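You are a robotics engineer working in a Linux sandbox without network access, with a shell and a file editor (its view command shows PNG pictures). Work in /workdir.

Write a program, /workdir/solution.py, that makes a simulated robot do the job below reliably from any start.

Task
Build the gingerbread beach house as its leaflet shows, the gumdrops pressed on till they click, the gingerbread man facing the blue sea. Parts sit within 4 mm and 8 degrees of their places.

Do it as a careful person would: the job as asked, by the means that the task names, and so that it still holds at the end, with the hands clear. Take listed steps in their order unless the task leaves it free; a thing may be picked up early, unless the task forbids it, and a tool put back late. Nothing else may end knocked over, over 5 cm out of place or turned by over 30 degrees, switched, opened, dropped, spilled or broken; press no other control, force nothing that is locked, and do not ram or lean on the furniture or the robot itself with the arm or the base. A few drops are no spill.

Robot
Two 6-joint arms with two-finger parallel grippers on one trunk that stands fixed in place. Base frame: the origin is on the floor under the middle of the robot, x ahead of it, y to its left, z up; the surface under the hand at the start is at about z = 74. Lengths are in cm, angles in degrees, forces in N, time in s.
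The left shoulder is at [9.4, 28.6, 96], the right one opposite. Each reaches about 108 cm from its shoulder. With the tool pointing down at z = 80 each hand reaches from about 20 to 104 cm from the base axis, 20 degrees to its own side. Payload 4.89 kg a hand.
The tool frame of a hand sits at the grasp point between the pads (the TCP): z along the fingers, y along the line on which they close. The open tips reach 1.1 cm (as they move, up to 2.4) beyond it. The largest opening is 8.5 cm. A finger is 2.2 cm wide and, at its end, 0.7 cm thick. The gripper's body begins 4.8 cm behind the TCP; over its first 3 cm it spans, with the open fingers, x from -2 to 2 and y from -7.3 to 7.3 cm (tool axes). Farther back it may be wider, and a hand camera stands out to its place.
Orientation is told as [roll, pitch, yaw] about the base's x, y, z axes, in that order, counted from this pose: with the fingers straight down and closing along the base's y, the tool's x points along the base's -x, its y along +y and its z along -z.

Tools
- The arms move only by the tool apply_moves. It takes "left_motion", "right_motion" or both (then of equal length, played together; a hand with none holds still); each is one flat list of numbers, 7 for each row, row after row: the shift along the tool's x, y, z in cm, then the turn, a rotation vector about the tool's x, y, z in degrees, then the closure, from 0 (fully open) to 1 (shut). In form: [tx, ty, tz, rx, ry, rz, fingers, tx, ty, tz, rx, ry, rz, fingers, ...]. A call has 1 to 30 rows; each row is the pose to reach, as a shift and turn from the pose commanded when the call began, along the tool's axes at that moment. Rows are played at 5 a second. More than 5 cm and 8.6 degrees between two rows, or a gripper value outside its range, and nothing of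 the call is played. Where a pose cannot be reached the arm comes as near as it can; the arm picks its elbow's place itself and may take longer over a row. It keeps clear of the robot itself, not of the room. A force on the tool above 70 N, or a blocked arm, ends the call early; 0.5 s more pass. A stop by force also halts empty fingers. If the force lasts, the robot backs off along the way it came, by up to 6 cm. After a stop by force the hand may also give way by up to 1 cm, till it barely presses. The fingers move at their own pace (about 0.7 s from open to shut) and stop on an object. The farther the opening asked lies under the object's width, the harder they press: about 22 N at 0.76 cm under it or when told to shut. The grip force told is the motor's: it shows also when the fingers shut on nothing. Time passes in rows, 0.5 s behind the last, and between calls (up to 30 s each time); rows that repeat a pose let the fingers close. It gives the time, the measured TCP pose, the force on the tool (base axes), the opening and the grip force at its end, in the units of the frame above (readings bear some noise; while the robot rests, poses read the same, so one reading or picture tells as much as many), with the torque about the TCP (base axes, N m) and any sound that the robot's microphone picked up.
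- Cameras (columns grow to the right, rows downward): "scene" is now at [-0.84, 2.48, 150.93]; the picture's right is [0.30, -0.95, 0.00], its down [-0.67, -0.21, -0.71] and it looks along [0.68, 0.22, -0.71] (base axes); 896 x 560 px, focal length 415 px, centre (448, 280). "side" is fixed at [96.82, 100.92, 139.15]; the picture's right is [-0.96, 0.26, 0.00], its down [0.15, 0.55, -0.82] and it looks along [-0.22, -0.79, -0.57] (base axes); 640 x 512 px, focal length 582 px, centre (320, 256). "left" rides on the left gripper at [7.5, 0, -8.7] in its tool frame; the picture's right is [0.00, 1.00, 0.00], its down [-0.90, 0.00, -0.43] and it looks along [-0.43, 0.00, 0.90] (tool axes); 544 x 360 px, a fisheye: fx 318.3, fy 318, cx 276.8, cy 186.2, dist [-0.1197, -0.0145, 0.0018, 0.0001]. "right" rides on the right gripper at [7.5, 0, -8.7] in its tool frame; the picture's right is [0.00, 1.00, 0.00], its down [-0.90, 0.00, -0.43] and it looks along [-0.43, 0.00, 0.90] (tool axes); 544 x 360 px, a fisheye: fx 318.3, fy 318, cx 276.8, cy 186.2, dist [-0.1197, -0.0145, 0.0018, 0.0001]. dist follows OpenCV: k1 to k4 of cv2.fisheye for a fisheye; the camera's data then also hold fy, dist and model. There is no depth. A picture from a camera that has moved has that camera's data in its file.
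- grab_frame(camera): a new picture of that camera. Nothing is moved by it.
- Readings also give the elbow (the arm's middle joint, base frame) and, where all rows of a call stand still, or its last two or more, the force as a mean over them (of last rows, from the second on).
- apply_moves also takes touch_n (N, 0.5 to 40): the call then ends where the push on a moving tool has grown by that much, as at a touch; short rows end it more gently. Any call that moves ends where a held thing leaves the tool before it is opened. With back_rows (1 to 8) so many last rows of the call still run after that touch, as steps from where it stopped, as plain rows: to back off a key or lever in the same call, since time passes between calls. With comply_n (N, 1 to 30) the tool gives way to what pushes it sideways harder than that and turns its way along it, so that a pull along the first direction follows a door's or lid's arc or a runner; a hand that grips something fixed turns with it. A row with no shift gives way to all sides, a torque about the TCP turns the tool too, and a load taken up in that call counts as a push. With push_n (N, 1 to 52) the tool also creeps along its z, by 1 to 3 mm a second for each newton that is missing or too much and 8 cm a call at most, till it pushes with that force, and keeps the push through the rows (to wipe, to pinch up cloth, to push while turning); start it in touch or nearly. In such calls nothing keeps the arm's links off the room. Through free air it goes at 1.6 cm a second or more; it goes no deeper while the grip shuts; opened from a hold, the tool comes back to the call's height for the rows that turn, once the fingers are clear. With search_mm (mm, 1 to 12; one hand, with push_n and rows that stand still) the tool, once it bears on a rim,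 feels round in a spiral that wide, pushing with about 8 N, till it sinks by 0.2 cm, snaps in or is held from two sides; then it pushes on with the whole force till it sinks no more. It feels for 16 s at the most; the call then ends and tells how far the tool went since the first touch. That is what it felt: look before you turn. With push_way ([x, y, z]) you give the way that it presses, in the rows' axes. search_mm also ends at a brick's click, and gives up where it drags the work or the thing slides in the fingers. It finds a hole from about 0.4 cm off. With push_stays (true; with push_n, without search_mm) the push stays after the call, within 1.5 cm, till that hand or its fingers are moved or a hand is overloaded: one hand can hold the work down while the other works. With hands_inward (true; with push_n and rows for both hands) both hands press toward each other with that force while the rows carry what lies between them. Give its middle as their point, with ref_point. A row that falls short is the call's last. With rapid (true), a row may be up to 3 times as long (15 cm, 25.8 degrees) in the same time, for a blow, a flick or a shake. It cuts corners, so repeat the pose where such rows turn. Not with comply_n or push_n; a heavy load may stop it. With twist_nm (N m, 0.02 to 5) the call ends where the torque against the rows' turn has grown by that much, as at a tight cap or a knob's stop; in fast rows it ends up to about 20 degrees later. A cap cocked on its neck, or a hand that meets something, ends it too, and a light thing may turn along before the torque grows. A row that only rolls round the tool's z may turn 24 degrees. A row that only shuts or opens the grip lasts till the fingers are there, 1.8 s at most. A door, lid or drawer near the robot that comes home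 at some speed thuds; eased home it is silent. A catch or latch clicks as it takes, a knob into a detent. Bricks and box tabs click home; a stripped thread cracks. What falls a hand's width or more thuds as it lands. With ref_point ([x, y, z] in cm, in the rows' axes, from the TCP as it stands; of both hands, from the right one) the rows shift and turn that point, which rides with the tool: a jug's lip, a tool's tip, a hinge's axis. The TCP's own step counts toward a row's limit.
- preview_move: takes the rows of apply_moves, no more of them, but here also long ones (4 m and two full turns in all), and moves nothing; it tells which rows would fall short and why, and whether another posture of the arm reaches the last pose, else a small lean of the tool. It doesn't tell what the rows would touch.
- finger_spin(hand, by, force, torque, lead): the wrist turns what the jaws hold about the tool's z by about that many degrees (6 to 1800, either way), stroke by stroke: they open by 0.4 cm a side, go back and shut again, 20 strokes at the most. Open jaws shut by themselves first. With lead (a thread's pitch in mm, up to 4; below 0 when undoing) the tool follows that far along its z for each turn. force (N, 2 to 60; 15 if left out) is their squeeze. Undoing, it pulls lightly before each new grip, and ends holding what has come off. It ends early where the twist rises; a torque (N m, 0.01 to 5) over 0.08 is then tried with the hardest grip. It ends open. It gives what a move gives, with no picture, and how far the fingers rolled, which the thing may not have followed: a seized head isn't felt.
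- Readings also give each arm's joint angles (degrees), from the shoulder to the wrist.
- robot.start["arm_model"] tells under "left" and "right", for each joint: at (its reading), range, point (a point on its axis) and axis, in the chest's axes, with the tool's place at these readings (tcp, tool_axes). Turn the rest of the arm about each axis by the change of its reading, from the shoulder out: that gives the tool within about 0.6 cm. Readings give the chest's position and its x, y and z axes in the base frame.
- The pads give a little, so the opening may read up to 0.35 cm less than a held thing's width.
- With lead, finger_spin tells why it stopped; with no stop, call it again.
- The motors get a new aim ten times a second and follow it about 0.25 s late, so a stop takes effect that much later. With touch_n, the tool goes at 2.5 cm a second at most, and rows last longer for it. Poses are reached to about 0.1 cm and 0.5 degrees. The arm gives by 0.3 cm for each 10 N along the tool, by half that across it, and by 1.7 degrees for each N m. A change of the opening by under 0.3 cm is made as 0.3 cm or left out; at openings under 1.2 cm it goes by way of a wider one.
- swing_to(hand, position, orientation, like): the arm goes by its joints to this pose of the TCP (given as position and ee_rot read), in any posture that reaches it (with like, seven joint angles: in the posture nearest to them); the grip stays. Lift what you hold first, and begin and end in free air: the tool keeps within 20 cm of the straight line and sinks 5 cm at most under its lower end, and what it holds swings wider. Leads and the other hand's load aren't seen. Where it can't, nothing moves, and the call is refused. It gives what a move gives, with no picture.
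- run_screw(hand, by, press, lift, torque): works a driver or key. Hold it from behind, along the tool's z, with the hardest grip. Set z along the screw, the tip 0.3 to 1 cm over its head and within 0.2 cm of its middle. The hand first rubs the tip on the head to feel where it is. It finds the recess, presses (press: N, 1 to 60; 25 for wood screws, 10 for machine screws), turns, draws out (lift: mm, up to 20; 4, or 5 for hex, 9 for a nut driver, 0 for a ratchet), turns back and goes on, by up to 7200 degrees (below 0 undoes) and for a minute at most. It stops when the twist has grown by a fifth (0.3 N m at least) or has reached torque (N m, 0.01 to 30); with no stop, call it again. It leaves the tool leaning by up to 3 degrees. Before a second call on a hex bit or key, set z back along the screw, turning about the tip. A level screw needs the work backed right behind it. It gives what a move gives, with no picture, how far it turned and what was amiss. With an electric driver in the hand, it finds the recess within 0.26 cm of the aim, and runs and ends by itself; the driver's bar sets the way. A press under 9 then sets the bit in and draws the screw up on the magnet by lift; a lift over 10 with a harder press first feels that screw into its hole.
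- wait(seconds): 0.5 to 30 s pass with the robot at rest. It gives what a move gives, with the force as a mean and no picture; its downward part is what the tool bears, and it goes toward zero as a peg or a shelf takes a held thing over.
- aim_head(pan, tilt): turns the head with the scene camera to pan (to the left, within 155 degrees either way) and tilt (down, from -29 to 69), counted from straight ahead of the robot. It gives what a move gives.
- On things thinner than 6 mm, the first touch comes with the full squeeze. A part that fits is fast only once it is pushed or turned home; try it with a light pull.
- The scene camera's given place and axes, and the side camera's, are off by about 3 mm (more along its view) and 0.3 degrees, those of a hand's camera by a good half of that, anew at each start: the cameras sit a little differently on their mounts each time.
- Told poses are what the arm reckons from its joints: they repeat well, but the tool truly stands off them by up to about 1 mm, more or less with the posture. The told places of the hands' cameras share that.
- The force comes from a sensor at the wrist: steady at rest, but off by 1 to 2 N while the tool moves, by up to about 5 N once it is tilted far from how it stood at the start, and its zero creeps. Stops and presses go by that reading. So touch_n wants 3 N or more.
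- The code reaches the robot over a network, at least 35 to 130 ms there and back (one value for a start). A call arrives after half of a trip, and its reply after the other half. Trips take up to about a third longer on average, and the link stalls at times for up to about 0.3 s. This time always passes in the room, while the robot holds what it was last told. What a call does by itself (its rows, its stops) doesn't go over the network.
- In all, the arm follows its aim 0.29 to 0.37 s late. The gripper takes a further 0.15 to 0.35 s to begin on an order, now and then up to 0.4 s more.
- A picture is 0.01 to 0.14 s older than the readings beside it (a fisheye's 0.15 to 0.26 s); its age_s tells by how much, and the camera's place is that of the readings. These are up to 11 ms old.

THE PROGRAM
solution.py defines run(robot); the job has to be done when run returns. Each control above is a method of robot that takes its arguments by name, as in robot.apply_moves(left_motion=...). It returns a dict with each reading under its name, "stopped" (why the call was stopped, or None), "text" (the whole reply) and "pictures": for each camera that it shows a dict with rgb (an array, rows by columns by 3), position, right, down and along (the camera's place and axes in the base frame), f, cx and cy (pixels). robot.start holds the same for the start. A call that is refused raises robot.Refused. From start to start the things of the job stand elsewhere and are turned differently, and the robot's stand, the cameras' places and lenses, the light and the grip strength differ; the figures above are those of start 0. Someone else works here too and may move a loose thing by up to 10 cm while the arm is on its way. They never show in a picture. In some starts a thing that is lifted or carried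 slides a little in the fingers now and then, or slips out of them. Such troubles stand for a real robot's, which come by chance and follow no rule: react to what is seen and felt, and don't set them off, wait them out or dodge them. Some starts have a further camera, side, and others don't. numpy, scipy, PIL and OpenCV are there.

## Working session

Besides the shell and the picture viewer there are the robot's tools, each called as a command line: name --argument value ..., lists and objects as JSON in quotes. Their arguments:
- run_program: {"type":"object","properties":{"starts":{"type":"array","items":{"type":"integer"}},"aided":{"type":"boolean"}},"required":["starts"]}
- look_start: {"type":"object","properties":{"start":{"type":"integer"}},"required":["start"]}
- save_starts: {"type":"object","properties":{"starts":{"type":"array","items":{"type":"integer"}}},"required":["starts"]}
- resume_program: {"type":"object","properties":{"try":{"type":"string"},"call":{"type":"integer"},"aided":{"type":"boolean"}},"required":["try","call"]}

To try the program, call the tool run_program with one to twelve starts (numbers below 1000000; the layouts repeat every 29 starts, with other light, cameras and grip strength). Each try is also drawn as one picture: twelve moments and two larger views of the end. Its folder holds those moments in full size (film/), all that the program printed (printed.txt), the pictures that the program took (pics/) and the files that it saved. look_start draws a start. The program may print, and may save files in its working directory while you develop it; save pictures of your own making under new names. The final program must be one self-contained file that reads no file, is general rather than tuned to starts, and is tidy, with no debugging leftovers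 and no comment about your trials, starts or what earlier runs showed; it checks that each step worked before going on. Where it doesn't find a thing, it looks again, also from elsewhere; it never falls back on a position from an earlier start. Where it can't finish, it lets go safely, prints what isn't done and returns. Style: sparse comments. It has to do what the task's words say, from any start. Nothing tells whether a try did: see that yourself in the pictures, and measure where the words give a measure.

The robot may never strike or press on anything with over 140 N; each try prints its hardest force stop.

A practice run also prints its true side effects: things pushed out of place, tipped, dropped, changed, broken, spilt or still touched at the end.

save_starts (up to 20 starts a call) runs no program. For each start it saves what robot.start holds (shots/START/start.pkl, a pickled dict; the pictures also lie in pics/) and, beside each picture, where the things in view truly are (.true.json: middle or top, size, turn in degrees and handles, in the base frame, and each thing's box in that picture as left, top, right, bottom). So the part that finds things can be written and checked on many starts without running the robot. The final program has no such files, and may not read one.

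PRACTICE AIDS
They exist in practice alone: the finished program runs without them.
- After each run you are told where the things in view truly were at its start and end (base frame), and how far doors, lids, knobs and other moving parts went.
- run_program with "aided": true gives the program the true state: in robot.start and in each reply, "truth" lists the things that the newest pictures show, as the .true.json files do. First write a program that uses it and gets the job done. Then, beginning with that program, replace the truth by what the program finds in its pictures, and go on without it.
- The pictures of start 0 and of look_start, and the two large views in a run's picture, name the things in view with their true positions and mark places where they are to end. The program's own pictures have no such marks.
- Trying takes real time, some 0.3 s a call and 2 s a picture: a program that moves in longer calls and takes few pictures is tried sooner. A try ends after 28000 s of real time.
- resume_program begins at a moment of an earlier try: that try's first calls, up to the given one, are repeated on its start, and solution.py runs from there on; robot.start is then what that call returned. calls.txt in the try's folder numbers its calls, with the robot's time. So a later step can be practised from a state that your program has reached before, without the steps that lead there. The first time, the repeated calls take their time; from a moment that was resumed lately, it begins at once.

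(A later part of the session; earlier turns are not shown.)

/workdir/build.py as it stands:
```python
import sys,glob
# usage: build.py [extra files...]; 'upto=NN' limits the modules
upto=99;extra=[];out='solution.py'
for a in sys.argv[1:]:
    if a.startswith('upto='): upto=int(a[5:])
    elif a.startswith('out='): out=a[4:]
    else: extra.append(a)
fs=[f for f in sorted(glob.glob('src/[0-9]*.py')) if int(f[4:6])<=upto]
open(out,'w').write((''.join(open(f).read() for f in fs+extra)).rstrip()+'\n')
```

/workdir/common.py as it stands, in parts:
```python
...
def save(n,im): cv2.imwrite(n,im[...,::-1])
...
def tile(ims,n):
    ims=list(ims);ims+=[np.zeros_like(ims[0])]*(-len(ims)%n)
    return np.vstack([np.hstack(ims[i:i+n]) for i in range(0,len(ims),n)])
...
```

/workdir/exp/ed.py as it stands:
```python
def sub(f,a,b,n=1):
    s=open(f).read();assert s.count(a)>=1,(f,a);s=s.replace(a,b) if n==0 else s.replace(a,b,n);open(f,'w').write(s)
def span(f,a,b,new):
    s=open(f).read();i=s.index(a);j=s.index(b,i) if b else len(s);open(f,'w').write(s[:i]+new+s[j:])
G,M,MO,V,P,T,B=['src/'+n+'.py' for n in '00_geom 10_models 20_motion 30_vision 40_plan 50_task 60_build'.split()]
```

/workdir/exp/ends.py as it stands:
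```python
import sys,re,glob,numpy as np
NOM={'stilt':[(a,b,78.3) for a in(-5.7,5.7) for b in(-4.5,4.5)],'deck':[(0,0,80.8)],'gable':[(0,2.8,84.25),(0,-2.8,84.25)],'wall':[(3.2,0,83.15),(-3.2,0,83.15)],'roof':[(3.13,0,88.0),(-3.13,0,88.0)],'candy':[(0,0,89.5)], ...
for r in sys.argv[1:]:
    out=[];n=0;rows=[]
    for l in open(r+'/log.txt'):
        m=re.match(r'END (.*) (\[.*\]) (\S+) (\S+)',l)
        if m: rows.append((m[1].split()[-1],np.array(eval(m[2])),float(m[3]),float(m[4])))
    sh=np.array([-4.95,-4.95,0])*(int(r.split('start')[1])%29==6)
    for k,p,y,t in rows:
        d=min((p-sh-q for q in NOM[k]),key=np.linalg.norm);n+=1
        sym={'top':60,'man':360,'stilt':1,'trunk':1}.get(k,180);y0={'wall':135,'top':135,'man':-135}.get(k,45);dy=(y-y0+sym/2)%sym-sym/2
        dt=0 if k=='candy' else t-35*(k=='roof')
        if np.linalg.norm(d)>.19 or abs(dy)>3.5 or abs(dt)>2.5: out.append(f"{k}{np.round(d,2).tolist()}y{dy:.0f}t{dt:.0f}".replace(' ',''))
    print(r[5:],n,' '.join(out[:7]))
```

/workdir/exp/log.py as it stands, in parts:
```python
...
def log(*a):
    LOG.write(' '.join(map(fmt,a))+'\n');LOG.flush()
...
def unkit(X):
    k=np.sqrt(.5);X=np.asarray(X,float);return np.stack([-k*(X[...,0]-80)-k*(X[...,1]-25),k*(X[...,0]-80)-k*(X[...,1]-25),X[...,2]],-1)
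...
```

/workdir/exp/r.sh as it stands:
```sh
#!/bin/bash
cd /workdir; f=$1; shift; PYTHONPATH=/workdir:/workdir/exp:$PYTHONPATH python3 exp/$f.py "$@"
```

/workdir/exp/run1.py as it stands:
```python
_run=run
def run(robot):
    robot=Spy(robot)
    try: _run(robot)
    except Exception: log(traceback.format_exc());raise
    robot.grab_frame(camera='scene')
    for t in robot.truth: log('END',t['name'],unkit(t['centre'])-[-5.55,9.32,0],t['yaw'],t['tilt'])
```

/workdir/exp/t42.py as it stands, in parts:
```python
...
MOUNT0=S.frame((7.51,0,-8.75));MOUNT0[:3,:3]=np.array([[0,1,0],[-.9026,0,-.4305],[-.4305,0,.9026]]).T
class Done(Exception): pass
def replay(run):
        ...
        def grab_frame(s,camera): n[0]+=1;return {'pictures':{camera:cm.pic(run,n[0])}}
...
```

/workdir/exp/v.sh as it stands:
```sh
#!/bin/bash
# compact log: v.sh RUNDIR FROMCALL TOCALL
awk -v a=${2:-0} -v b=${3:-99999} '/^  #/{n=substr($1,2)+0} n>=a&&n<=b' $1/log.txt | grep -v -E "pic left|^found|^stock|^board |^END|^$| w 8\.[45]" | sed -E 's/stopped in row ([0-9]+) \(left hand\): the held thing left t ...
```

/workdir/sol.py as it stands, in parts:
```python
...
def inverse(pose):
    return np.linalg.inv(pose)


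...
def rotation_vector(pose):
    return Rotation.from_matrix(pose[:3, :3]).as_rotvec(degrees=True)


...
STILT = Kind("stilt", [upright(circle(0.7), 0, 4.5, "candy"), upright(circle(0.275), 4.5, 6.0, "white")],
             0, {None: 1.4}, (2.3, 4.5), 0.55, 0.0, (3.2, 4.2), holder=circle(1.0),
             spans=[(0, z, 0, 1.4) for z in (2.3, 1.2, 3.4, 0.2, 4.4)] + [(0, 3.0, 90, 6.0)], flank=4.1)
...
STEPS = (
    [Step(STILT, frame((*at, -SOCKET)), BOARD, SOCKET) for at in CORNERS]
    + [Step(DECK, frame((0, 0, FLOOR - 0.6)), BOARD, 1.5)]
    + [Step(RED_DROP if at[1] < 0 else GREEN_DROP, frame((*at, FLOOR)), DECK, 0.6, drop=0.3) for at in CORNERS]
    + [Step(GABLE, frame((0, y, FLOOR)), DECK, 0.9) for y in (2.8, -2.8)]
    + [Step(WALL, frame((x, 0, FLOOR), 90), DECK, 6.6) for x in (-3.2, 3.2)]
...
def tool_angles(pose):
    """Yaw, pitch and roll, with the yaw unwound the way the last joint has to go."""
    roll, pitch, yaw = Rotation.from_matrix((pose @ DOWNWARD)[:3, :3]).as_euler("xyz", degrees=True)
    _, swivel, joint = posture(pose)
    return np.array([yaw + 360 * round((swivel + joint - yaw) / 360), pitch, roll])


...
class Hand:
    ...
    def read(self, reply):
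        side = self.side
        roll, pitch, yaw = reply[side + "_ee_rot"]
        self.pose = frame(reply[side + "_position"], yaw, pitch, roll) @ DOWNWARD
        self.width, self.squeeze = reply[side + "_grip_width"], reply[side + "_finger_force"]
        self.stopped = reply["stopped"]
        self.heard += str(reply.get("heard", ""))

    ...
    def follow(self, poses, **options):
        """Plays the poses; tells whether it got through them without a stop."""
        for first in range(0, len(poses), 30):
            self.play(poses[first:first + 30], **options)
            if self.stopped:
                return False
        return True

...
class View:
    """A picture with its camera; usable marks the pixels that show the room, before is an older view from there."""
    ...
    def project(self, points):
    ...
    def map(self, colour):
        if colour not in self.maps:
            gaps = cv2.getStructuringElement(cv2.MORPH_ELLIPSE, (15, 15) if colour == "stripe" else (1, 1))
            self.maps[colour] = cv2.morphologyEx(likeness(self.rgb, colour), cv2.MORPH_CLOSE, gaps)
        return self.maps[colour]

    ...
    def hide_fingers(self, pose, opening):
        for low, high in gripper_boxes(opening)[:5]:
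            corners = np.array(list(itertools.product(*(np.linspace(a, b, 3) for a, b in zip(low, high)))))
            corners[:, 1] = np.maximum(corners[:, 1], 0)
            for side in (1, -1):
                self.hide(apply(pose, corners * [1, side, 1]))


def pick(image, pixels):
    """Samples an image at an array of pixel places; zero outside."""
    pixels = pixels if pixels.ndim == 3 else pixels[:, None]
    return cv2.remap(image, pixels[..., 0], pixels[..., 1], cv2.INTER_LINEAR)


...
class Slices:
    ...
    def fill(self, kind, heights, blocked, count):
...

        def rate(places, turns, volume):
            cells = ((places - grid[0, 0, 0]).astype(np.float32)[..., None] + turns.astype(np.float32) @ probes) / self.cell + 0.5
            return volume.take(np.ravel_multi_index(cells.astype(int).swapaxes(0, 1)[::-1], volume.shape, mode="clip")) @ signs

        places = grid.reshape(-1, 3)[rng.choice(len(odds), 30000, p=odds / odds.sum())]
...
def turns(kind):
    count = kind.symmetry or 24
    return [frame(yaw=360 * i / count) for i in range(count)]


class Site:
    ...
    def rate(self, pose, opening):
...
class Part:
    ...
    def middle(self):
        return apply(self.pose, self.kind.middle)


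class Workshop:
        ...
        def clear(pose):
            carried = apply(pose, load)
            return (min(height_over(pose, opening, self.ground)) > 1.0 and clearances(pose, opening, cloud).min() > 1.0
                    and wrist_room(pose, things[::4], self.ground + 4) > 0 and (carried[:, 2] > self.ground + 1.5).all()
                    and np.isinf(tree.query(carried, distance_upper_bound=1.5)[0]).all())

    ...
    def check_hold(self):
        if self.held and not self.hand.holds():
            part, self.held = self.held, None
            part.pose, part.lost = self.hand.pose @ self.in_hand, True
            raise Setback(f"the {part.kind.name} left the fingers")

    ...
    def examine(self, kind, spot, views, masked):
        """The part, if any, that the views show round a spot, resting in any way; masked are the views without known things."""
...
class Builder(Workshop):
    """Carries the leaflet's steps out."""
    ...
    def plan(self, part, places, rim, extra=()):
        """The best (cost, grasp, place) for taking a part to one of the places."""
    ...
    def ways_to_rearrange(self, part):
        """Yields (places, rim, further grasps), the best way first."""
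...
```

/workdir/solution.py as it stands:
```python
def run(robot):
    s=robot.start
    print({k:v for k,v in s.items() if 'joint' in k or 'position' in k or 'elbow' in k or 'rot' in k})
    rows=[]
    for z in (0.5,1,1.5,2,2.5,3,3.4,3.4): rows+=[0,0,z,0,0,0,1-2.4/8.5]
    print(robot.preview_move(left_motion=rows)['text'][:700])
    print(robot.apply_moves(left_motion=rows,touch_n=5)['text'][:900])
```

View /workdir/o.png

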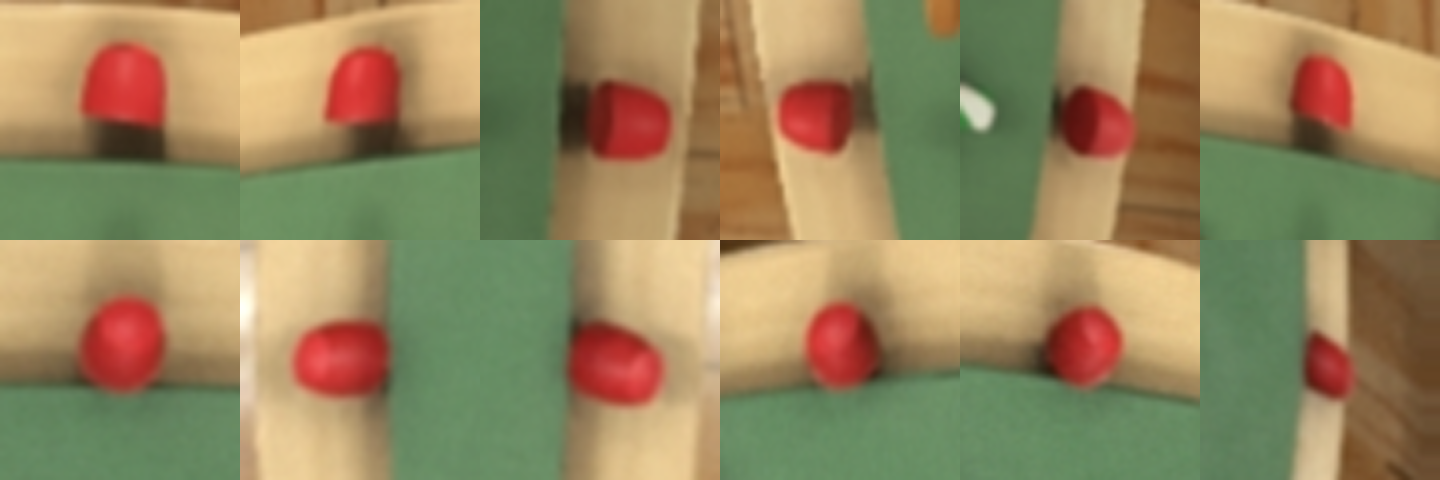

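```bash
cd /workdir && grep -E "END.*stilt" runs/023_start204/log.txt; grep -n "pic left" runs/023_start204/log.txt | tail -3; cat exp/t33.py exp/eps.py; cat exp/drop.py exp/pick.py
```

```text
END candy stilt [-5.69,-4.44,78.3] -15.0 0
END candy stilt [22.45,-20.56,75.6] 87.0 90
END candy stilt [-5.62,4.54,78.3] -120.0 0
END candy stilt [35.67,-22.05,77.9] -135.0 0
362:  #301 pic left 132
364:  #303 pic left 133
366:  #305 pic left 134
# replay: search offline (close views = nearest recorded group), then plan the rearrangement
from eps import *
class Done(Exception): pass
def newholders(b):
    b.fixed=b.fixed[:1]+[apply(p.home,p.kind.holder) for p in b.parts if p.home is not None]
def replay(b,run,e,first):
    kind=K[e['name']];scan=[mk(b,run,n) for n in e['scan']];G=[[mk(b,run,n) for n in g] for g in e['close']];t=time.time()
    b.first_scan=first;alike=b.look_alikes(kind,scan);spots=b.likely_spots(kind,scan,alike,True);t1=time.time()-t
    d=lambda x:min([np.linalg.norm(unkit(x)-q[0]) for q in e['T']] or [-1])
    g=min(G,key=lambda g:np.linalg.norm(aim(g)-spots[0]));views=(g if np.linalg.norm(aim(g)-spots[0])<5 else nearest_views(scan,spots[0],9)[3:])+nearest_views(scan,spots[0],3)
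    F=b.examine(kind,spots[0],views,[v.without(alike,.35) for v in views])
    print(run[-3:],e['n'],kind.name,[q[2] for q in e['T']],'spots',[round(float(d(x)),1) for x in spots],f'{t1:.0f}s',[(round(float(p.share),2),round(float(d(p.middle())),1),round(leaning(p.pose))) for p in F],end=' ',flush=True)
    return F
def plan(b,p):
    t=time.time();b.parts=[q for q in b.parts if not(q.lost and q.kind is p.kind)]+[p];st=[s for s in b.open_steps() if s.kind is p.kind][0]
    c,g,_=b.plan(p,[shifted(b.frame_of(st)@st.place,st.drop*UP)@u for u in turns(p.kind)],st.rim)
    if g: print('direct',round(c,1));return
    for i,(places,rim,extra) in enumerate(b.ways_to_rearrange(p)):
        c,g,pl=b.plan(p,places,rim,extra) if places else (0,None,None)
        if g: print('way',i,len(extra),'cost',round(c,1),'w',round(g.width,1),'drawback',round(g.drawback,1),tool_angles(p.pose@g.pose).round(),'>',tool_angles(pl@g.pose).round(),f'{time.time()-t:.0f}s');return
    print('NO WAY',f'{time.time()-t:.0f}s')
def firstscan(run):
    b=restore(sorted(glob.glob(run+'/state*.pkl'))[0]);a=builder(int(run.split('start')[1]),True)
    return [mk(b,run,n).without(a.others(None),.4) for n in range(9,29)]
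if __name__=='__main__':
    run=sys.argv[1];first=firstscan(run)
    for e in searches(run):
        if len(sys.argv)<3 or e['n'] in eval(sys.argv[2]):
            b=restore(f"{run}/state{e['n']}.pkl")
            if e['name']=='gable' and run<'runs/023':
                for p in b.parts: p.lost|=p.kind is GABLE and not p.step
            F=replay(b,run,e,first)
            if F: plan(b,F[0])
            else: print()
# recorded searches: state, scan views, close view groups, truth
from fake import *
from collections import Counter
def restore(f):
    b=S.Builder.__new__(S.Builder);b.held=b.passed=None;b.misfits=Counter();b.stale=False
    P,b.fixed,b.mat,b.clutter,b.table,b.board,b.fix,b.balance,b.snags=pickle.load(open(f,'rb'));b.ground=b.board[2,3]-1.6;b.parts=[]
    for n,pose,share,floor,lost,step,home in P:
        p=S.Part(K[n],pose,share,floor);p.lost=lost;p.home=home;p.step=None if step is None else S.STEPS[step];b.parts.append(p)
    return b
def mk(b,run,n):
    w=View(cm.pic(run,n),b.balance);w.pose=w.told@b.fix;w.hide_fingers(w.told@inverse(MOUNT0),8.5);return w
def searches(run):
    L=open(run+'/log.txt').read().split('\n');out=[]
    for i,l in enumerate(L):
        if l.startswith('SEARCH'):
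            w=l.split();n=int(w[-1]);name=' '.join(w[1:-1]);j=i+1;T=[];P=[];res=''
            while j<len(L) and not L[j].startswith('searched'):
                if L[j].startswith('  truth'): x=L[j].split();T.append((np.array(eval(x[-3])),float(x[-2]),float(x[-1])))
                m=re.search(r'pic left (\d+)',L[j])
                if m: P.append(int(m.group(1)))
                if L[j].startswith('refound'): res=L[j]
                j+=1
            if int(run.split('/')[1][:3])<23: scan,P=P[:20],P[20:]
            else: scan=[int(x) for x in re.findall(r'SCAN (\d+)','\n'.join(L[:i]))][-1];scan=list(range(scan+1,scan+21))
            out.append(dict(run=run,n=n,name=name,T=T,scan=scan,close=[P[k:k+6] for k in range(0,len(P),6)],res=res))
    return out
def aim(views):
    A=sum(np.eye(3)-np.outer(v.pose[:3,2],v.pose[:3,2]) for v in views);return np.linalg.solve(A,sum((np.eye(3)-np.outer(v.pose[:3,2],v.pose[:3,2]))@v.eye for v in views))
if __name__=='__main__':
    for run in sys.argv[1:]:
        for e in searches(run): print(run[-3:],e['n'],e['name'],[(t[0].tolist(),t[2]) for t in e['T']],len(e['close']),e['res'][8+len(e['name']):])


# dev harness: lets chosen parts fall once per step
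DROPS=None
_hover=Builder.hover_over
_state={'done':set(),'rng':None,'step':None}
def _hover_over(self,place,rim):
    st=_state['step']
    if st is not None and st not in _state['done'] and _state['want'](STEPS.index(st)) and self.held.kind is st.kind:
        _state['done'].add(st);rng=_state['rng']
        real=self.go
        def go(poses,**o):
            self.go=real
            k=int(rng.integers(0,len(poses)-2));hand=self.hand;keep=hand.opening
            rows=[]
            for i,p in enumerate(poses[max(k-20,0):k+4]):
                pass
            if k>20: hand.follow(poses[:k-20]);poses=poses[k-20:];k=20
            for i,p in enumerate(poses[:k+4]):
                s=inverse(hand.pose)@p
                rows+=[*map(float,s[:3,3]),*map(float,rotation_vector(s)),float(1-(keep if i<k else max(self.grasp.width+.45,1.25))/8.5)]
            hand.read(self.robot.apply_moves(left_motion=rows))
            hand.opening=max(self.grasp.width+.45,1.25)
            log('DROPPED',self.held.kind.name,k,len(poses),unkit(hand.pose[:3,3]))
            self.robot.wait(seconds=1.5)
            self.robot.grab_frame(camera='scene')
            for t in self.robot.truth:
                if self.held.kind.name.split()[-1] in t['name']: log('  truth',t['name'],unkit(t['centre']),t['yaw'],t['tilt'])
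            self.check_hold()
        self.go=go
    return _hover(self,place,rim)
Builder.hover_over=_hover_over
_carry=Builder.carry_out
def _carry_out(self,step):
    _state['step']=step
    try: _carry(self,step)
    except Trouble as why:
        log('TROUBLE',why)
        if step.kind in (STILT,DECK): raise
        with suppress(Setback,Trouble): self.recover()
        if self.held or self.passed: raise
        for p in list(self.parts):
            if p.lost: self.parts.remove(p)
        skip=[step]+[s for s in STEPS if (step.kind is GABLE and s.kind in (WALL,ROOF,RIDGE)) or (step.kind is ROOF and s.kind is RIDGE) or (step.kind is TRUNK and s.kind is PALM)]
        _state['skip']+=skip
Builder.carry_out=_carry_out
_open=Builder.open_steps
Builder.open_steps=lambda self:[s for s in _open(self) if s not in _state['skip']]
_run0=run
def run(robot):
    seed=int(robot.start['pictures']['scene']['rgb'].astype(np.int64).sum()%100003)
    rng=_state['rng']=np.random.default_rng(seed);_state['skip']=[]
    chosen=set(PICK(rng));log('HARNESS',sorted(chosen))
    _state['want']=lambda i:i in chosen
    _run0(robot)


PICK=lambda r:[int(r.integers(9,11)),int(r.integers(11,13)),int(r.choice([4,13,14,15,17])),16,18,19]
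```

```bash
cd /workdir && export OMP_NUM_THREADS=1; cat > exp/t46.py <<'E'
import sys;sys.argv=['x','sol']
from t42 import *
from sol import *
from collections import Counter
run='runs/023_start204'
b=replay(run);b.misfits=Counter()
st=sorted([p for p in b.parts if p.kind is STILT],key=lambda p:cm.unkit(p.middle())[0])
for p,s in zip((st[2],st[0]),STEPS[:2]): p.step=s;p.pose=b.board@s.place
lost=st[1];lost.lost=True
V=[]
for n in range(129,135):
    w=View(cm.pic(run,n),b.balance);w.pose=w.told@b.fix;w.hide_fingers(w.told@inverse(MOUNT0),8.5);V.append(w)
X=cm.kit(16.9,-11.2,75.7)
p=b.examine(STILT,X,V,V)[0];print(cm.unkit(p.middle()),p.pose[:3,2],p.share)
b.parts.remove(lost);b.parts.append(p);p.home=lost.home
pickle.dump(([(p.kind.name,p.pose,p.share,p.floor,p.lost,STEPS.index(p.step) if p.step else None,p.home) for p in b.parts],b.fixed,b.mat,b.clutter,b.table,b.board,b.fix,b.balance,b.snags),open('exp/state204s.pkl','wb'))
t=time.time()
for i,(places,rim,extra) in enumerate(b.ways_to_rearrange(p)):
    c,g,pl=b.plan(p,places,rim,extra) if places else (0,None,None)
    print(i,len(places),len(extra),c,time.time()-t)
    if g: print('w',round(g.width,1),'drawback',round(g.drawback,1),g.pose[:3,3],tool_angles(p.pose@g.pose).round(),'>',tool_angles(pl@g.pose).round());break
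im=np.clip(V[2].rgb,0,255).astype(np.uint8)
cm.save('o.png',cm.tile([cv2.resize(cv2.getRectSubPix(np.clip(v.rgb,0,255).astype(np.uint8),(160,160),tuple(v.project(X).tolist())),(400,400),interpolation=cv2.INTER_CUBIC) for v in V[::2]],3))
E
exp/r.sh t46; cat a.txt b.txt | cut -c1-200
```

```text
[ 16.92255795 -11.21108296  75.71587765] [ 0.99880994 -0.04779756  0.00970041] 0.8346292836988967
0 25 0 inf 0.08558440208435059
1 36 168 inf 4.510518550872803
2 36 1440 1.1317157423825617 12.810602903366089
w 6.1 drawback 0.5 [ 1.04332955 -1.16811625  3.04222688] [-100.    0.    0.] > [-10.  -0.  -1.]
012_start146 20 77 3604 [70, 34] de.65 ro.71 ro.62 pa.65 ga.80 ga.74 wa.85 wa.85 su.72 pa.72 gi.79 st.87 st.85 st.85 st.80 ri.66 re.89 re.75 gr.88 gr.84
020_start192 20 82 3512 [70, 34] de.65 ro.70 ro.65 pa.65 ga.75 ga.78 wa.88 wa.87 su.74 pa.71 gi.78 st.85 st.85 st.84 st.80 ri.66 re.87 re.92 gr.83 gr.79/96
```

View /workdir/o.png

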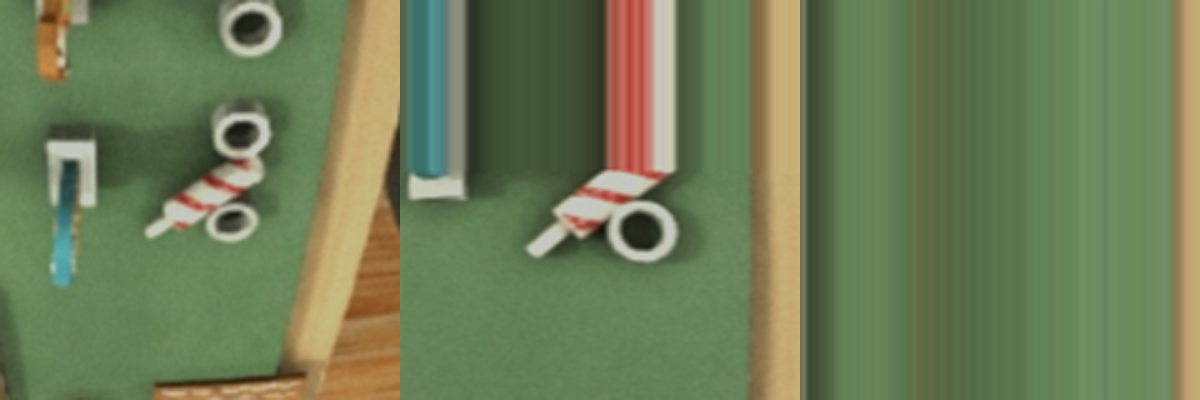

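```bash
cd /workdir && python3 - <<'E'
s=open('exp/drop.py').read()
i=s.index('_carry=Builder.carry_out')
head='''

# dev harness: lets chosen parts fall once per step
_state={'done':set(),'rng':None,'step':None,'n':0}
_go=Builder.go
def _go2(self,poses,**o):
    st=_state['step']
    if not(self.held and st is not None and st not in _state['done'] and _state['want'](STEPS.index(st)) and self.held.kind is st.kind): return _go(self,poses,**o)
    rng=_state['rng'];lift=_state['n']==0;_state['n']+=1
    if lift and rng.random()<.6: return _go(self,poses,**o)
    _state['done'].add(st);hand=self.hand;keep=hand.opening
    k=int(rng.integers(max(len(poses)-5,0),len(poses))) if lift else int(rng.integers(0,min(5,len(poses)) if rng.random()<.6 else max(len(poses)-2,1)))
    poses=poses+[poses[-1]]*3
    if k>20: hand.follow(poses[:k-20]);poses=poses[k-20:];k=20
    wide=max(self.grasp.width+.45,1.25);rows=[]
    for i,p in enumerate(poses[:k+4]):
        s=inverse(hand.pose)@p
        rows+=[*map(float,s[:3,3]),*map(float,rotation_vector(s)),float(1-(keep if i<k else wide)/8.5)]
    hand.read(self.robot.apply_moves(left_motion=rows));hand.opening=wide
    log('DROPPED',self.held.kind.name,'lift'*lift,k,len(poses),unkit(hand.pose[:3,3]))
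    self.robot.wait(seconds=1.5)
    self.robot.grab_frame(camera='scene')
    for t in self.robot.truth:
        if self.held.kind.name.split()[-1] in t['name']: log('  truth',t['name'],unkit(t['centre']),t['yaw'],t['tilt'])
    self.check_hold()
Builder.go=_go2
'''
s=head+s[i:].replace("    _state['step']=step\n","    _state['step']=step;_state['n']=0\n")
open('exp/drop.py','w').write(s)
open('exp/pick.py','w').write('\n\nPICK=lambda r:[int(r.integers(0,4)),int(r.integers(5,9)),int(r.integers(9,13)),int(r.choice([4,13,14,15,17])),int(r.choice([16,18,19]))]\n')
E
python3 build.py exp/log.py exp/pick.py exp/drop.py exp/run1.py && python3 -c "import ast;ast.parse(open('solution.py').read())"; cat exp/sum.sh exp/drops.sh
```

```text
#!/bin/bash
# one line per step
grep -E "^STEP|^short|^placed|^pressed|^in hand|^relook|^board again|SETBACK|TROUBLE|^refound|^twisted|Error" $1/log.txt | awk '/^STEP/{printf "\n%s %s:",substr($2,1,6),substr($3,1,5);next} /^short/{n=split($0,a," ");printf " s%s",a[n-1];next} /^relook/{printf " R%s/%s/%s",$2,$3,$4;next} /^board again/{next} /^placed/{printf " P%s%s",$2,$3;next} /^pressed/{printf " p%s%s",$2,$3;next} /^in hand/{printf " H%s%s%s",$3,$4,$5;next} {printf " | %s",$0}';echo
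#!/bin/bash
for d in "$@"; do echo "== $d"; grep -E "^STEP|SETBACK|TROUBLE|DROPPED|truth|refound|Error|^searched" $d/log.txt | awk '/^DROPPED/{d=1;printf "\n%s %s:",$2,$3;next} /^  truth/{ if(d && $NF>3 && $0!=last) printf " T%s/%s",$(NF-2),$NF;last=$0;next} /^refound/{printf " R%s%s/%d",$(NF-3),$(NF-2),$NF;next} /^searched/{if($2=="False")printf " NOTFOUND";next} /^TROUBLE|Error/{printf " !!%s",$0;next} /^STEP rearr/{printf " rearr-%s",$3;next} /^STEP shove/{printf " shove";next} /^SETBACK/{if($0!~/left the fingers/||!d)printf " [%s]",substr($0,13,38);next}'; echo; done | cut -c1-520
```

run_program --starts '[213,214,215,216,217,218,219,220]' --aided true

```text
start 213: the simulator could not run this start; take another

start 214: the simulator could not run this start; take another

start 215: the program ran to its end; ended at 1759 s after 982 calls; force stops 0; side effects: none; picture: runs/025_start215/film.png
truly, at the start (base frame, cm): candy stilt middle [59.9, 22.8, 77.9], turned -135.0 degrees; candy stilt middle [56.5, 19.4, 77.9], turned -135.0 degrees; candy stilt middle [53.1, 16.1, 77.9], turned -135.0 degrees; candy stilt middle [49.7, 12.7, 77.9], turned -135.0 degrees; gingerbread deck middle [110.1, 36.6, 76.0], turned 44.0 degrees; gingerbread gable middle [100.5, 44.5, 79.8], turned -135.0 degrees; gingerbread wall middle [94.0, 51.0, 77.6], turned -135.0 degrees; gingerbread roof middle [76.0, 45.3, 75.8], turned -45.0 degrees; gingerbread gable middle [97.2, 47.7, 79.8], turned -135.0 degrees; gingerbread wall middle [90.7, 54.2, 77.6], turned -135.0 degrees; gingerbread roof middle [75.4, 33.8, 75.8], turned -135.0 degrees; ridge candy middle [87.1, 45.5, 76.2], turned -135.0 degrees; palm trunk middle [61.3, 3.0, 81.6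], turned -135.0 degrees; palm top middle [71.1, 3.7, 75.6], turned -70.0 degrees; cookie surfboard middle [62.6, 15.9, 78.6], turned -135.0 degrees; gingerbread man middle [56.4, 9.8, 78.3], turned -135.0 degrees
truly, at the end (base frame, cm): candy stilt middle [83.4, 21.5, 78.3], turned -121.0 degrees; candy stilt middle [89.7, 15.1, 78.3], turned -151.0 degrees; candy stilt middle [97.8, 23.2, 78.3], turned -122.0 degrees; candy stilt middle [91.4, 29.5, 78.3], turned -129.0 degrees; gingerbread deck middle [90.5, 22.4, 80.8], turned 45.0 degrees; gingerbread gable middle [88.5, 24.3, 84.2], turned -134.0 degrees; gingerbread wall middle [88.3, 20.0, 83.1], turned 136.0 degrees; gingerbread roof middle [92.7, 24.6, 88.0], turned -134.0 degrees; gingerbread gable middle [92.5, 20.4, 84.2], turned -134.0 degrees; gingerbread wall middle [92.9, 24.7, 83.2], turned 136.0 degrees; gingerbread roof middle [88.3, 20.1, 88.0], turned -134.0 degrees; ridge candy middle [90.6, 22.3, 89.5], turned 46.0 degrees; palm trunk middle [83.4, 11.6, 82.0], turned 5.0 degrees; palm top middle [83.4, 11.6, 88.2], turned -46.0 degrees; cookie surfboard middle [78.9, 20.4, 79.0], turned -134.0 degrees; gingerbread man middle [77.9, 16.0, 78.6], turned -135.0 degrees
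Trying again: the stilt left the fingers.
Trying again: the red gumdrop left the fingers.
Trying again: the wall left the fingers.
Trying again: the ridge left the fingers.
Trying again: the palm trunk left the fingers.
The beach house is built.

start 216: the simulator could not run this start; take another

start 217: the simulator could not run this start; take another

start 218: the simulator could not run this start; take another

start 219: the simulator could not run this start; take another

start 220: the program ran to its end; ended at 1976 s after 966 calls; force stops 0; side effects: none; picture: runs/025_start220/film.png
truly, at the start (base frame, cm): candy stilt middle [59.9, 22.8, 77.9], turned -135.0 degrees; candy stilt middle [56.5, 19.4, 77.9], turned -135.0 degrees; candy stilt middle [53.1, 16.1, 77.9], turned -135.0 degrees; candy stilt middle [49.7, 12.7, 77.9], turned -135.0 degrees; gingerbread deck middle [106.3, 36.5, 76.0], turned -135.0 degrees; gingerbread gable middle [100.5, 44.5, 79.8], turned -135.0 degrees; gingerbread wall middle [94.0, 51.0, 77.6], turned -135.0 degrees; gingerbread roof middle [81.9, 40.3, 75.8], turned -135.0 degrees; gingerbread gable middle [97.2, 47.7, 79.8], turned -135.0 degrees; gingerbread wall middle [90.7, 54.2, 77.6], turned -135.0 degrees; gingerbread roof middle [72.9, 34.6, 75.8], turned 31.0 degrees; ridge candy middle [87.1, 45.5, 76.2], turned -135.0 degrees; palm trunk middle [61.3, 3.0, 81.6], turned -135.0 degrees; palm top middle [70.8, 8.4, 75.6], turned 171.0 degrees; cookie surfboard middle [62.6, 15.9, 78.6], turned -135.0 degrees; gingerbread man middle [56.4, 9.8, 78.3], turned -135.0 degrees
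truly, at the end (base frame, cm): candy stilt middle [83.3, 21.5, 78.3], turned -127.0 degrees; candy stilt middle [91.4, 29.5, 78.3], turned -135.0 degrees; candy stilt middle [89.7, 15.1, 78.3], turned -138.0 degrees; candy stilt middle [97.8, 23.2, 78.3], turned -120.0 degrees; gingerbread deck middle [90.5, 22.4, 80.8], turned -135.0 degrees; gingerbread gable middle [92.6, 20.4, 84.2], turned -135.0 degrees; gingerbread wall middle [88.4, 20.1, 83.1], turned 135.0 degrees; gingerbread roof middle [88.4, 20.1, 88.0], turned -135.0 degrees; gingerbread gable middle [88.6, 24.3, 84.2], turned 45.0 degrees; gingerbread wall middle [92.9, 24.6, 83.1], turned 135.0 degrees; gingerbread roof middle [92.7, 24.6, 88.0], turned 45.0 degrees; ridge candy middle [90.6, 22.3, 89.5], turned -135.0 degrees; palm trunk middle [83.4, 11.6, 82.0], turned -50.0 degrees; palm top middle [83.5, 11.6, 88.2], turned -165.0 degrees; cookie surfboard middle [78.9, 20.3, 79.0], turned -135.0 degrees; gingerbread man middle [77.9, 15.9, 78.6], turned -135.0 degrees
Trying again: the stilt left the fingers.
Trying again: the green gumdrop left the fingers.
Trying again: the gable left the fingers.
Trying again: the roof left the fingers.
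Trying again: the palm trunk left the fingers.
The beach house is built.
```

```bash
cd /workdir; ls runs | grep 025; for s in 213 214 216 217; do ls runs/025_start$s 2>/dev/null | tr '\n' ' '; tail -n 2 runs/025_start$s/log.txt 2>/dev/null | cut -c1-200; tail -n 2 runs/025_start$s/calls.txt 2>/dev/null| cut -c1-200; done; free -g; df -h /workdir | tail -1; du -sh runs; ps aux --sort=-%cpu | head -4 | cut -c1-150; ls runs/023_start206; tail -n 3 runs/023_start206/log.txt | cut -c1-200
```

```text
025_start213
025_start214
025_start215
025_start216
025_start217
025_start218
025_start219
025_start220
log.txt pics printed.txt solution.py icing [0.39,0.0]
found gingerbread man 0.8 [27.38,-5.97,75.96] -134.4 0.0
log.txt pics printed.txt solution.py icing [0.36,0.0]
found gingerbread man 0.77 [27.46,-5.94,75.96] -134.86 0.0
log.txt pics printed.txt solution.py   #56 t75/87 5  [-14.91,7.18,91.35] F [0.2,-0.1,0.2] w 8.52 0.0   
  #57 pic left 28
log.txt pics printed.txt solution.py   #56 t79/86 5  [-15.41,6.77,91.62] F [-0.1,0.0,0.1] w 8.53 0.0   
  #57 pic left 28
               total        used        free      shared  buff/cache   available
Mem:               3           0           3           0           0           3
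Swap:              0           0           0
/dev/vda        252G  5.3G   76G   7% /
3.6G	runs
USER       PID %CPU %MEM    VSZ   RSS TTY      STAT START   TIME COMMAND
agent     2151  5.8  0.0   5800  2856 ?        S    17:55   0:00 bash /dev/fd/3
root        51  1.0  0.0      0     0 ?        S    05:34   7:56 [kswapd0]
log.txt
pics
printed.txt
solution.py
found stilt 0.79 [20.39,-12.7,74.72] -135.01 0.0
found stilt 0.79 [25.18,-12.72,74.74] -135.05 0.0
found stilt 0.76 [29.97,-12.71,74.73] -134.87 0.0
```

```bash
cd /workdir && cat a.txt b.txt | awk '{m=1;t="";for(i=7;i<=NF;i++){split($i,a,"/");v=substr(a[1],3)+0; if(v<m){m=v;w=$i}; if(a[2]!="")t=t" "$i}; print $1,$2,$4,$5,$6,"min",w,t}'; exp/drops.sh runs/025_start215 runs/025_start220
```

```text
012_start146 20 3604 [70, 34] min ro.62 
012_start147 20 3778 [70, 34] min pa.63  gr.88/35
012_start148 20 3314 [70, 34] min ro.61 
012_start149 20 4125 [69, 34] min ro.61 
012_start150 18 4004 [69, 34] min pa.62  re.91/90
012_start151 20 3405 [70, 34] min pa.58 
012_start152 20 3786 [70, 34] min ro.61 
015_start153 20 3590 [70, 34] min pa.64  gr.88/94
015_start155 20 3732 [70, 34] min ro.64  re.89/93
015_start156 20 3489 [70, 34] min pa.65 
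exp/r.sh: line 23198 Killed PYTHONPATH=/workdir:/workdir/exp:$PYTHONPATH min python3  exp/$f.py
020_start192 20 3512 [70, 34] min de.65  gr.79/96
020_start193 20 3517 [69, 34] min ro.64 
016_start194 20 3378 [70, 34] min pa.63  gr.91/95
021_start195 20 3281 [70, 34] min ro.55  gr.74/90
021_start196 20 3475 [69, 34] min pa.58  re.86/90
021_start197 20 3351 [70, 34] min pa.63  gr.84/94
021_start198 20 3598 [70, 34] min pa.61  re.91/177
021_start199 20 3402 [70, 33] min pa.58 
021_start200 20 3555 [70, 34] min ro.60  re.91/112
021_start201 20 3698 [70, 34] min ro.62 
021_start202 20 3489 [70, 34] min pa.62  re.83/33
023_start203 20 3494 [70, 34] min ro.56  re.89/36
023_start205 20 3732 [70, 34] min ro.63  gr.85/33
023_start206 20 3438 [70, 34] min ro.60 
023_start207 20 3984 [70, 34] min pa.65 
023_start209 20 3453 [70, 34] min pa.63 
023_start210 20 3843 [70, 34] min ro.60 
023_start211 20 3614 [70, 34] min pa.61  gr.80/91
023_start212 20 3966 [70, 33] min pa.62 
== runs/025_start215

stilt 7: R0.88[12.38,-1.7,77.85]/0 R0.8[-28.72,12.49,76.16]/0
red gumdrop: R0.92[-2.74,1.89,77.42]/0
wall lift: R0.87[-27.83,-13.16,77.65]/0
ridge 1: T[-14.85,-5.23,75.4]/151 R0.74[-14.84,-5.24,75.51]/0
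palm trunk: T[16.12,6.79,75.5]/90 R0.68[16.1,6.76,75.56]/90 rearr-palm
== runs/025_start220

stilt 3: T[1.63,3.46,77.2]/90 R0.73[1.65,3.38,77.21]/90 T[1.63,3.46,77.2]/90 rearr-stilt
green gumdrop: R0.87[4.63,-14.0,75.77]/0
gable 3: T[-16.9,0.92,80.8]/61 R0.71[-16.85,0.86,80.76]/60
roof lift: R0.76[-0.66,-12.79,75.87]/0
palm trunk: T[20.08,12.73,75.5]/90 R0.63[20.13,12.59,75.53]/90 rearr-palm
```

```bash
cd /workdir && export OMP_NUM_THREADS=1; PYTHONPATH=exp python3 - <<'E'
from ed import *
sub(V,'''        if colour not in self.maps:
            gaps =''','''        if colour not in self.maps:
            if len(self.maps) > 1:
                self.maps.clear()
            gaps =''')
sub(V,'''        def rate(places, turns, volume):
            cells =''','''        def rate(places, turns, volume):
            if len(places) > 2000:
                return np.r_[rate(places[:2000], turns[:2000], volume), rate(places[2000:], turns[2000:], volume)]
            cells =''')
E
python3 build.py out=sol.py; time exp/r.sh t47 runs/023_start205 | tail -1; V=1 exp/r.sh t42 sol runs/012_start150 | grep -E "^board|sightings|012" | cut -c1-160; grep -E "^board " runs/012_start150/log.txt
```

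```text
(242, 242)
board [90.51 22.3  76.46] -135.12 [ 0.06 -0.1  -0.36] 0.99 (np.float64(1.3024728417465443), np.float64(4.884473299858369))
sightings deck [(0.07, 0.67, 0), (0.0, 0.27, 10), (0.0, 0.08, 0)]
sightings roof [(0.2, 0.73, 0), (0.2, 0.74, 0), (0.0, 0.33, 0), (0.0, 0.28, 0)]
sightings palm top [(0.01, 0.43, 0), (0.0, 0.06, 0)]
sightings gable [(0.13, 0.82, 0), (0.12, 0.79, 0), (0.0, 0.3, 0), (0.0, 0.25, 0)]
sightings wall [(0.35, 0.88, 0), (0.22, 0.8, 0), (0.0, 0.19, 0)]
sightings surfboard [(0.11, 0.74, 0), (0.0, 0.33, 0), (0.0, 0.2, 0), (0.0, 0.13, 0)]
sightings palm trunk [(0.03, 0.62, 0), (0.0, 0.28, 0), (0.0, 0.23, 0), (0.0, 0.22, 0)]
sightings gingerbread man [(0.01, 0.45, 0), (0.0, 0.31, 0), (0.0, 0.25, 0), (0.0, 0.23, 0)]
sightings stilt [(0.35, 0.87, 0), (0.32, 0.85, 0), (0.28, 0.84, 0), (0.09, 0.74, 0)]
sightings ridge [(0.13, 0.71, 0), (0.0, 0.15, 0), (0.0, 0.13, 0), (0.0, 0.09, 0)]
sightings red gumdrop [(0.49, 0.91, 90), (0.38, 0.89, 0)]
sightings green gumdrop [(0.43, 0.88, 0), (0.26, 0.89, 0), (0.03, 0.54, 0)]
012_start150 18 44 4004 [69, 34] de.67 ro.73 ro.74 ga.82 ga.79 wa.88 wa.80 su.74 pa.62 st.87 st.85 st.84 st.74 ri.71 re.91/90 re.89 gr.88 gr.89
board [79.51,33.59,75.59] 44.63 [0.05,0.12,0.1] 0.09
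real	0m53.113s
user	0m52.558s
sys	0m0.140s
```

```bash
cd /workdir && exp/v.sh runs/025_start215 | grep -n -A28 "DROPPED stilt" | cut -c1-150 | head -60; python3 exp/ends.py runs/025_start215 runs/025_start220
```

```text
26:DROPPED stilt 7 21 [2.11,4.73,89.73]
27- #67 0 s1.5 [2.23,4.72,89.75] F [0.0,-0.3,-0.6] w 1.87 0.0 held [13.99,-3.6,8.66] y-140 t0
28- #68 pic scene 31
29- truth candy stilt [15.77,-12.66,77.9] -135.0 0
30- truth candy stilt [20.58,-12.66,77.9] -135.0 0
31- truth candy stilt [25.31,-12.73,77.9] -135.0 0
32- truth candy stilt [12.37,-1.63,77.9] -144.0 0
33-SETBACK the stilt left the fingers
34- #69 3 [2.22,4.71,89.75] F [0.0,-0.3,-0.5] w 3.08 0.1 held [13.99,-3.61,8.66] y-140 t0
35- #70 5 [2.84,4.01,93.59] F [0.1,-0.5,-0.4] w 3.08 0.0 held [14.03,-3.63,12.61] y-140 t0
36-SCAN 31
37-SEARCH stilt 51
38-sightings stilt [(0.28, 0.8, 0), (0.23, 0.76, 0), (0.23, 0.76, 0), (0.15, 0.76, 0)]
39-blobs [(1.35, [12.0, -2.0]), (0.68, [-29.0, 13.0]), (0.31, [21.0, 9.0]), (0.3, [-28.0, -4.0]), (0.2, [-5.0, -11.0])]
40-sightings stilt [(0.46, 0.88, 0), (0.41, 0.83, 1), (0.4, 0.82, 0), (0.4, 0.82, 0)]
41-refound stilt 0.88 [12.38,-1.7,77.85] -0.86 0.0
42-searched None 58 6
43-STEP stilt 0.46 [25.4,-12.67,74.86] [-14.97,-14.0,0.0] [0.22,-14.02,0.0] 0.0
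44- #123 19 [19.47,-18.24,87.99] F [0.2,-0.4,-0.4] w 3.53 0.1 held [-1.65,-3.77,10.83] y-120 t0
45- #125 5 [26.37,-14.33,86.14] F [0.3,-0.6,-0.4] w 3.53 0.1 held [0.1,0.15,8.46] y-120 t0
46-relook 0.9 0.91 0.81 [-0.02,0.06,0.03] [-0.01,0.0,0.01]
47- #127 3 [26.01,-13.89,83.94] F [0.3,-0.1,0.4] w 2.65 0.1 held [0.16,0.02,6.19] y-120 t0
48- #128 10 t5 [25.51,-12.99,79.9] F [0.0,0.0,0.3] w 2.65 0.1 held [0.17,0.04,2.02] y-120 t0
49-at grasp [-0.01,-0.01,-0.06]
50- #129 3 [25.51,-12.99,79.91] F [-0.1,0.1,0.3] w 1.4 15.5 held [0.15,-0.05,2.03] y-120 t0
51- #130 7 [25.91,-13.68,85.21] F [0.5,0.1,-0.2] w 1.4 15.7 held [0.17,-0.06,2.03] y-120 t0
52- #131 17 [-10.49,12.94,86.37] F [0.3,-0.4,-0.6] w 1.4 15.8 held [0.15,0.03,1.99] y-120 t1
53- #133 8 t6 [-11.09,13.55,82.83] F [0.5,0.2,0.5] w 1.4 15.2 held [0.22,0.04,2.04] y-120 t0
54- #134 5 t4 [-10.96,13.56,81.86] F [0.4,0.5,-0.2] w 1.4 15.5 held [0.13,-0.05,1.99] y-120 t0
025_start215 16 
025_start220 16 
```

```bash
cd /workdir && python3 build.py exp/log.py exp/pick.py exp/drop.py exp/run1.py && pgrep -fa "exp/t"
```

```text
(no output)
```

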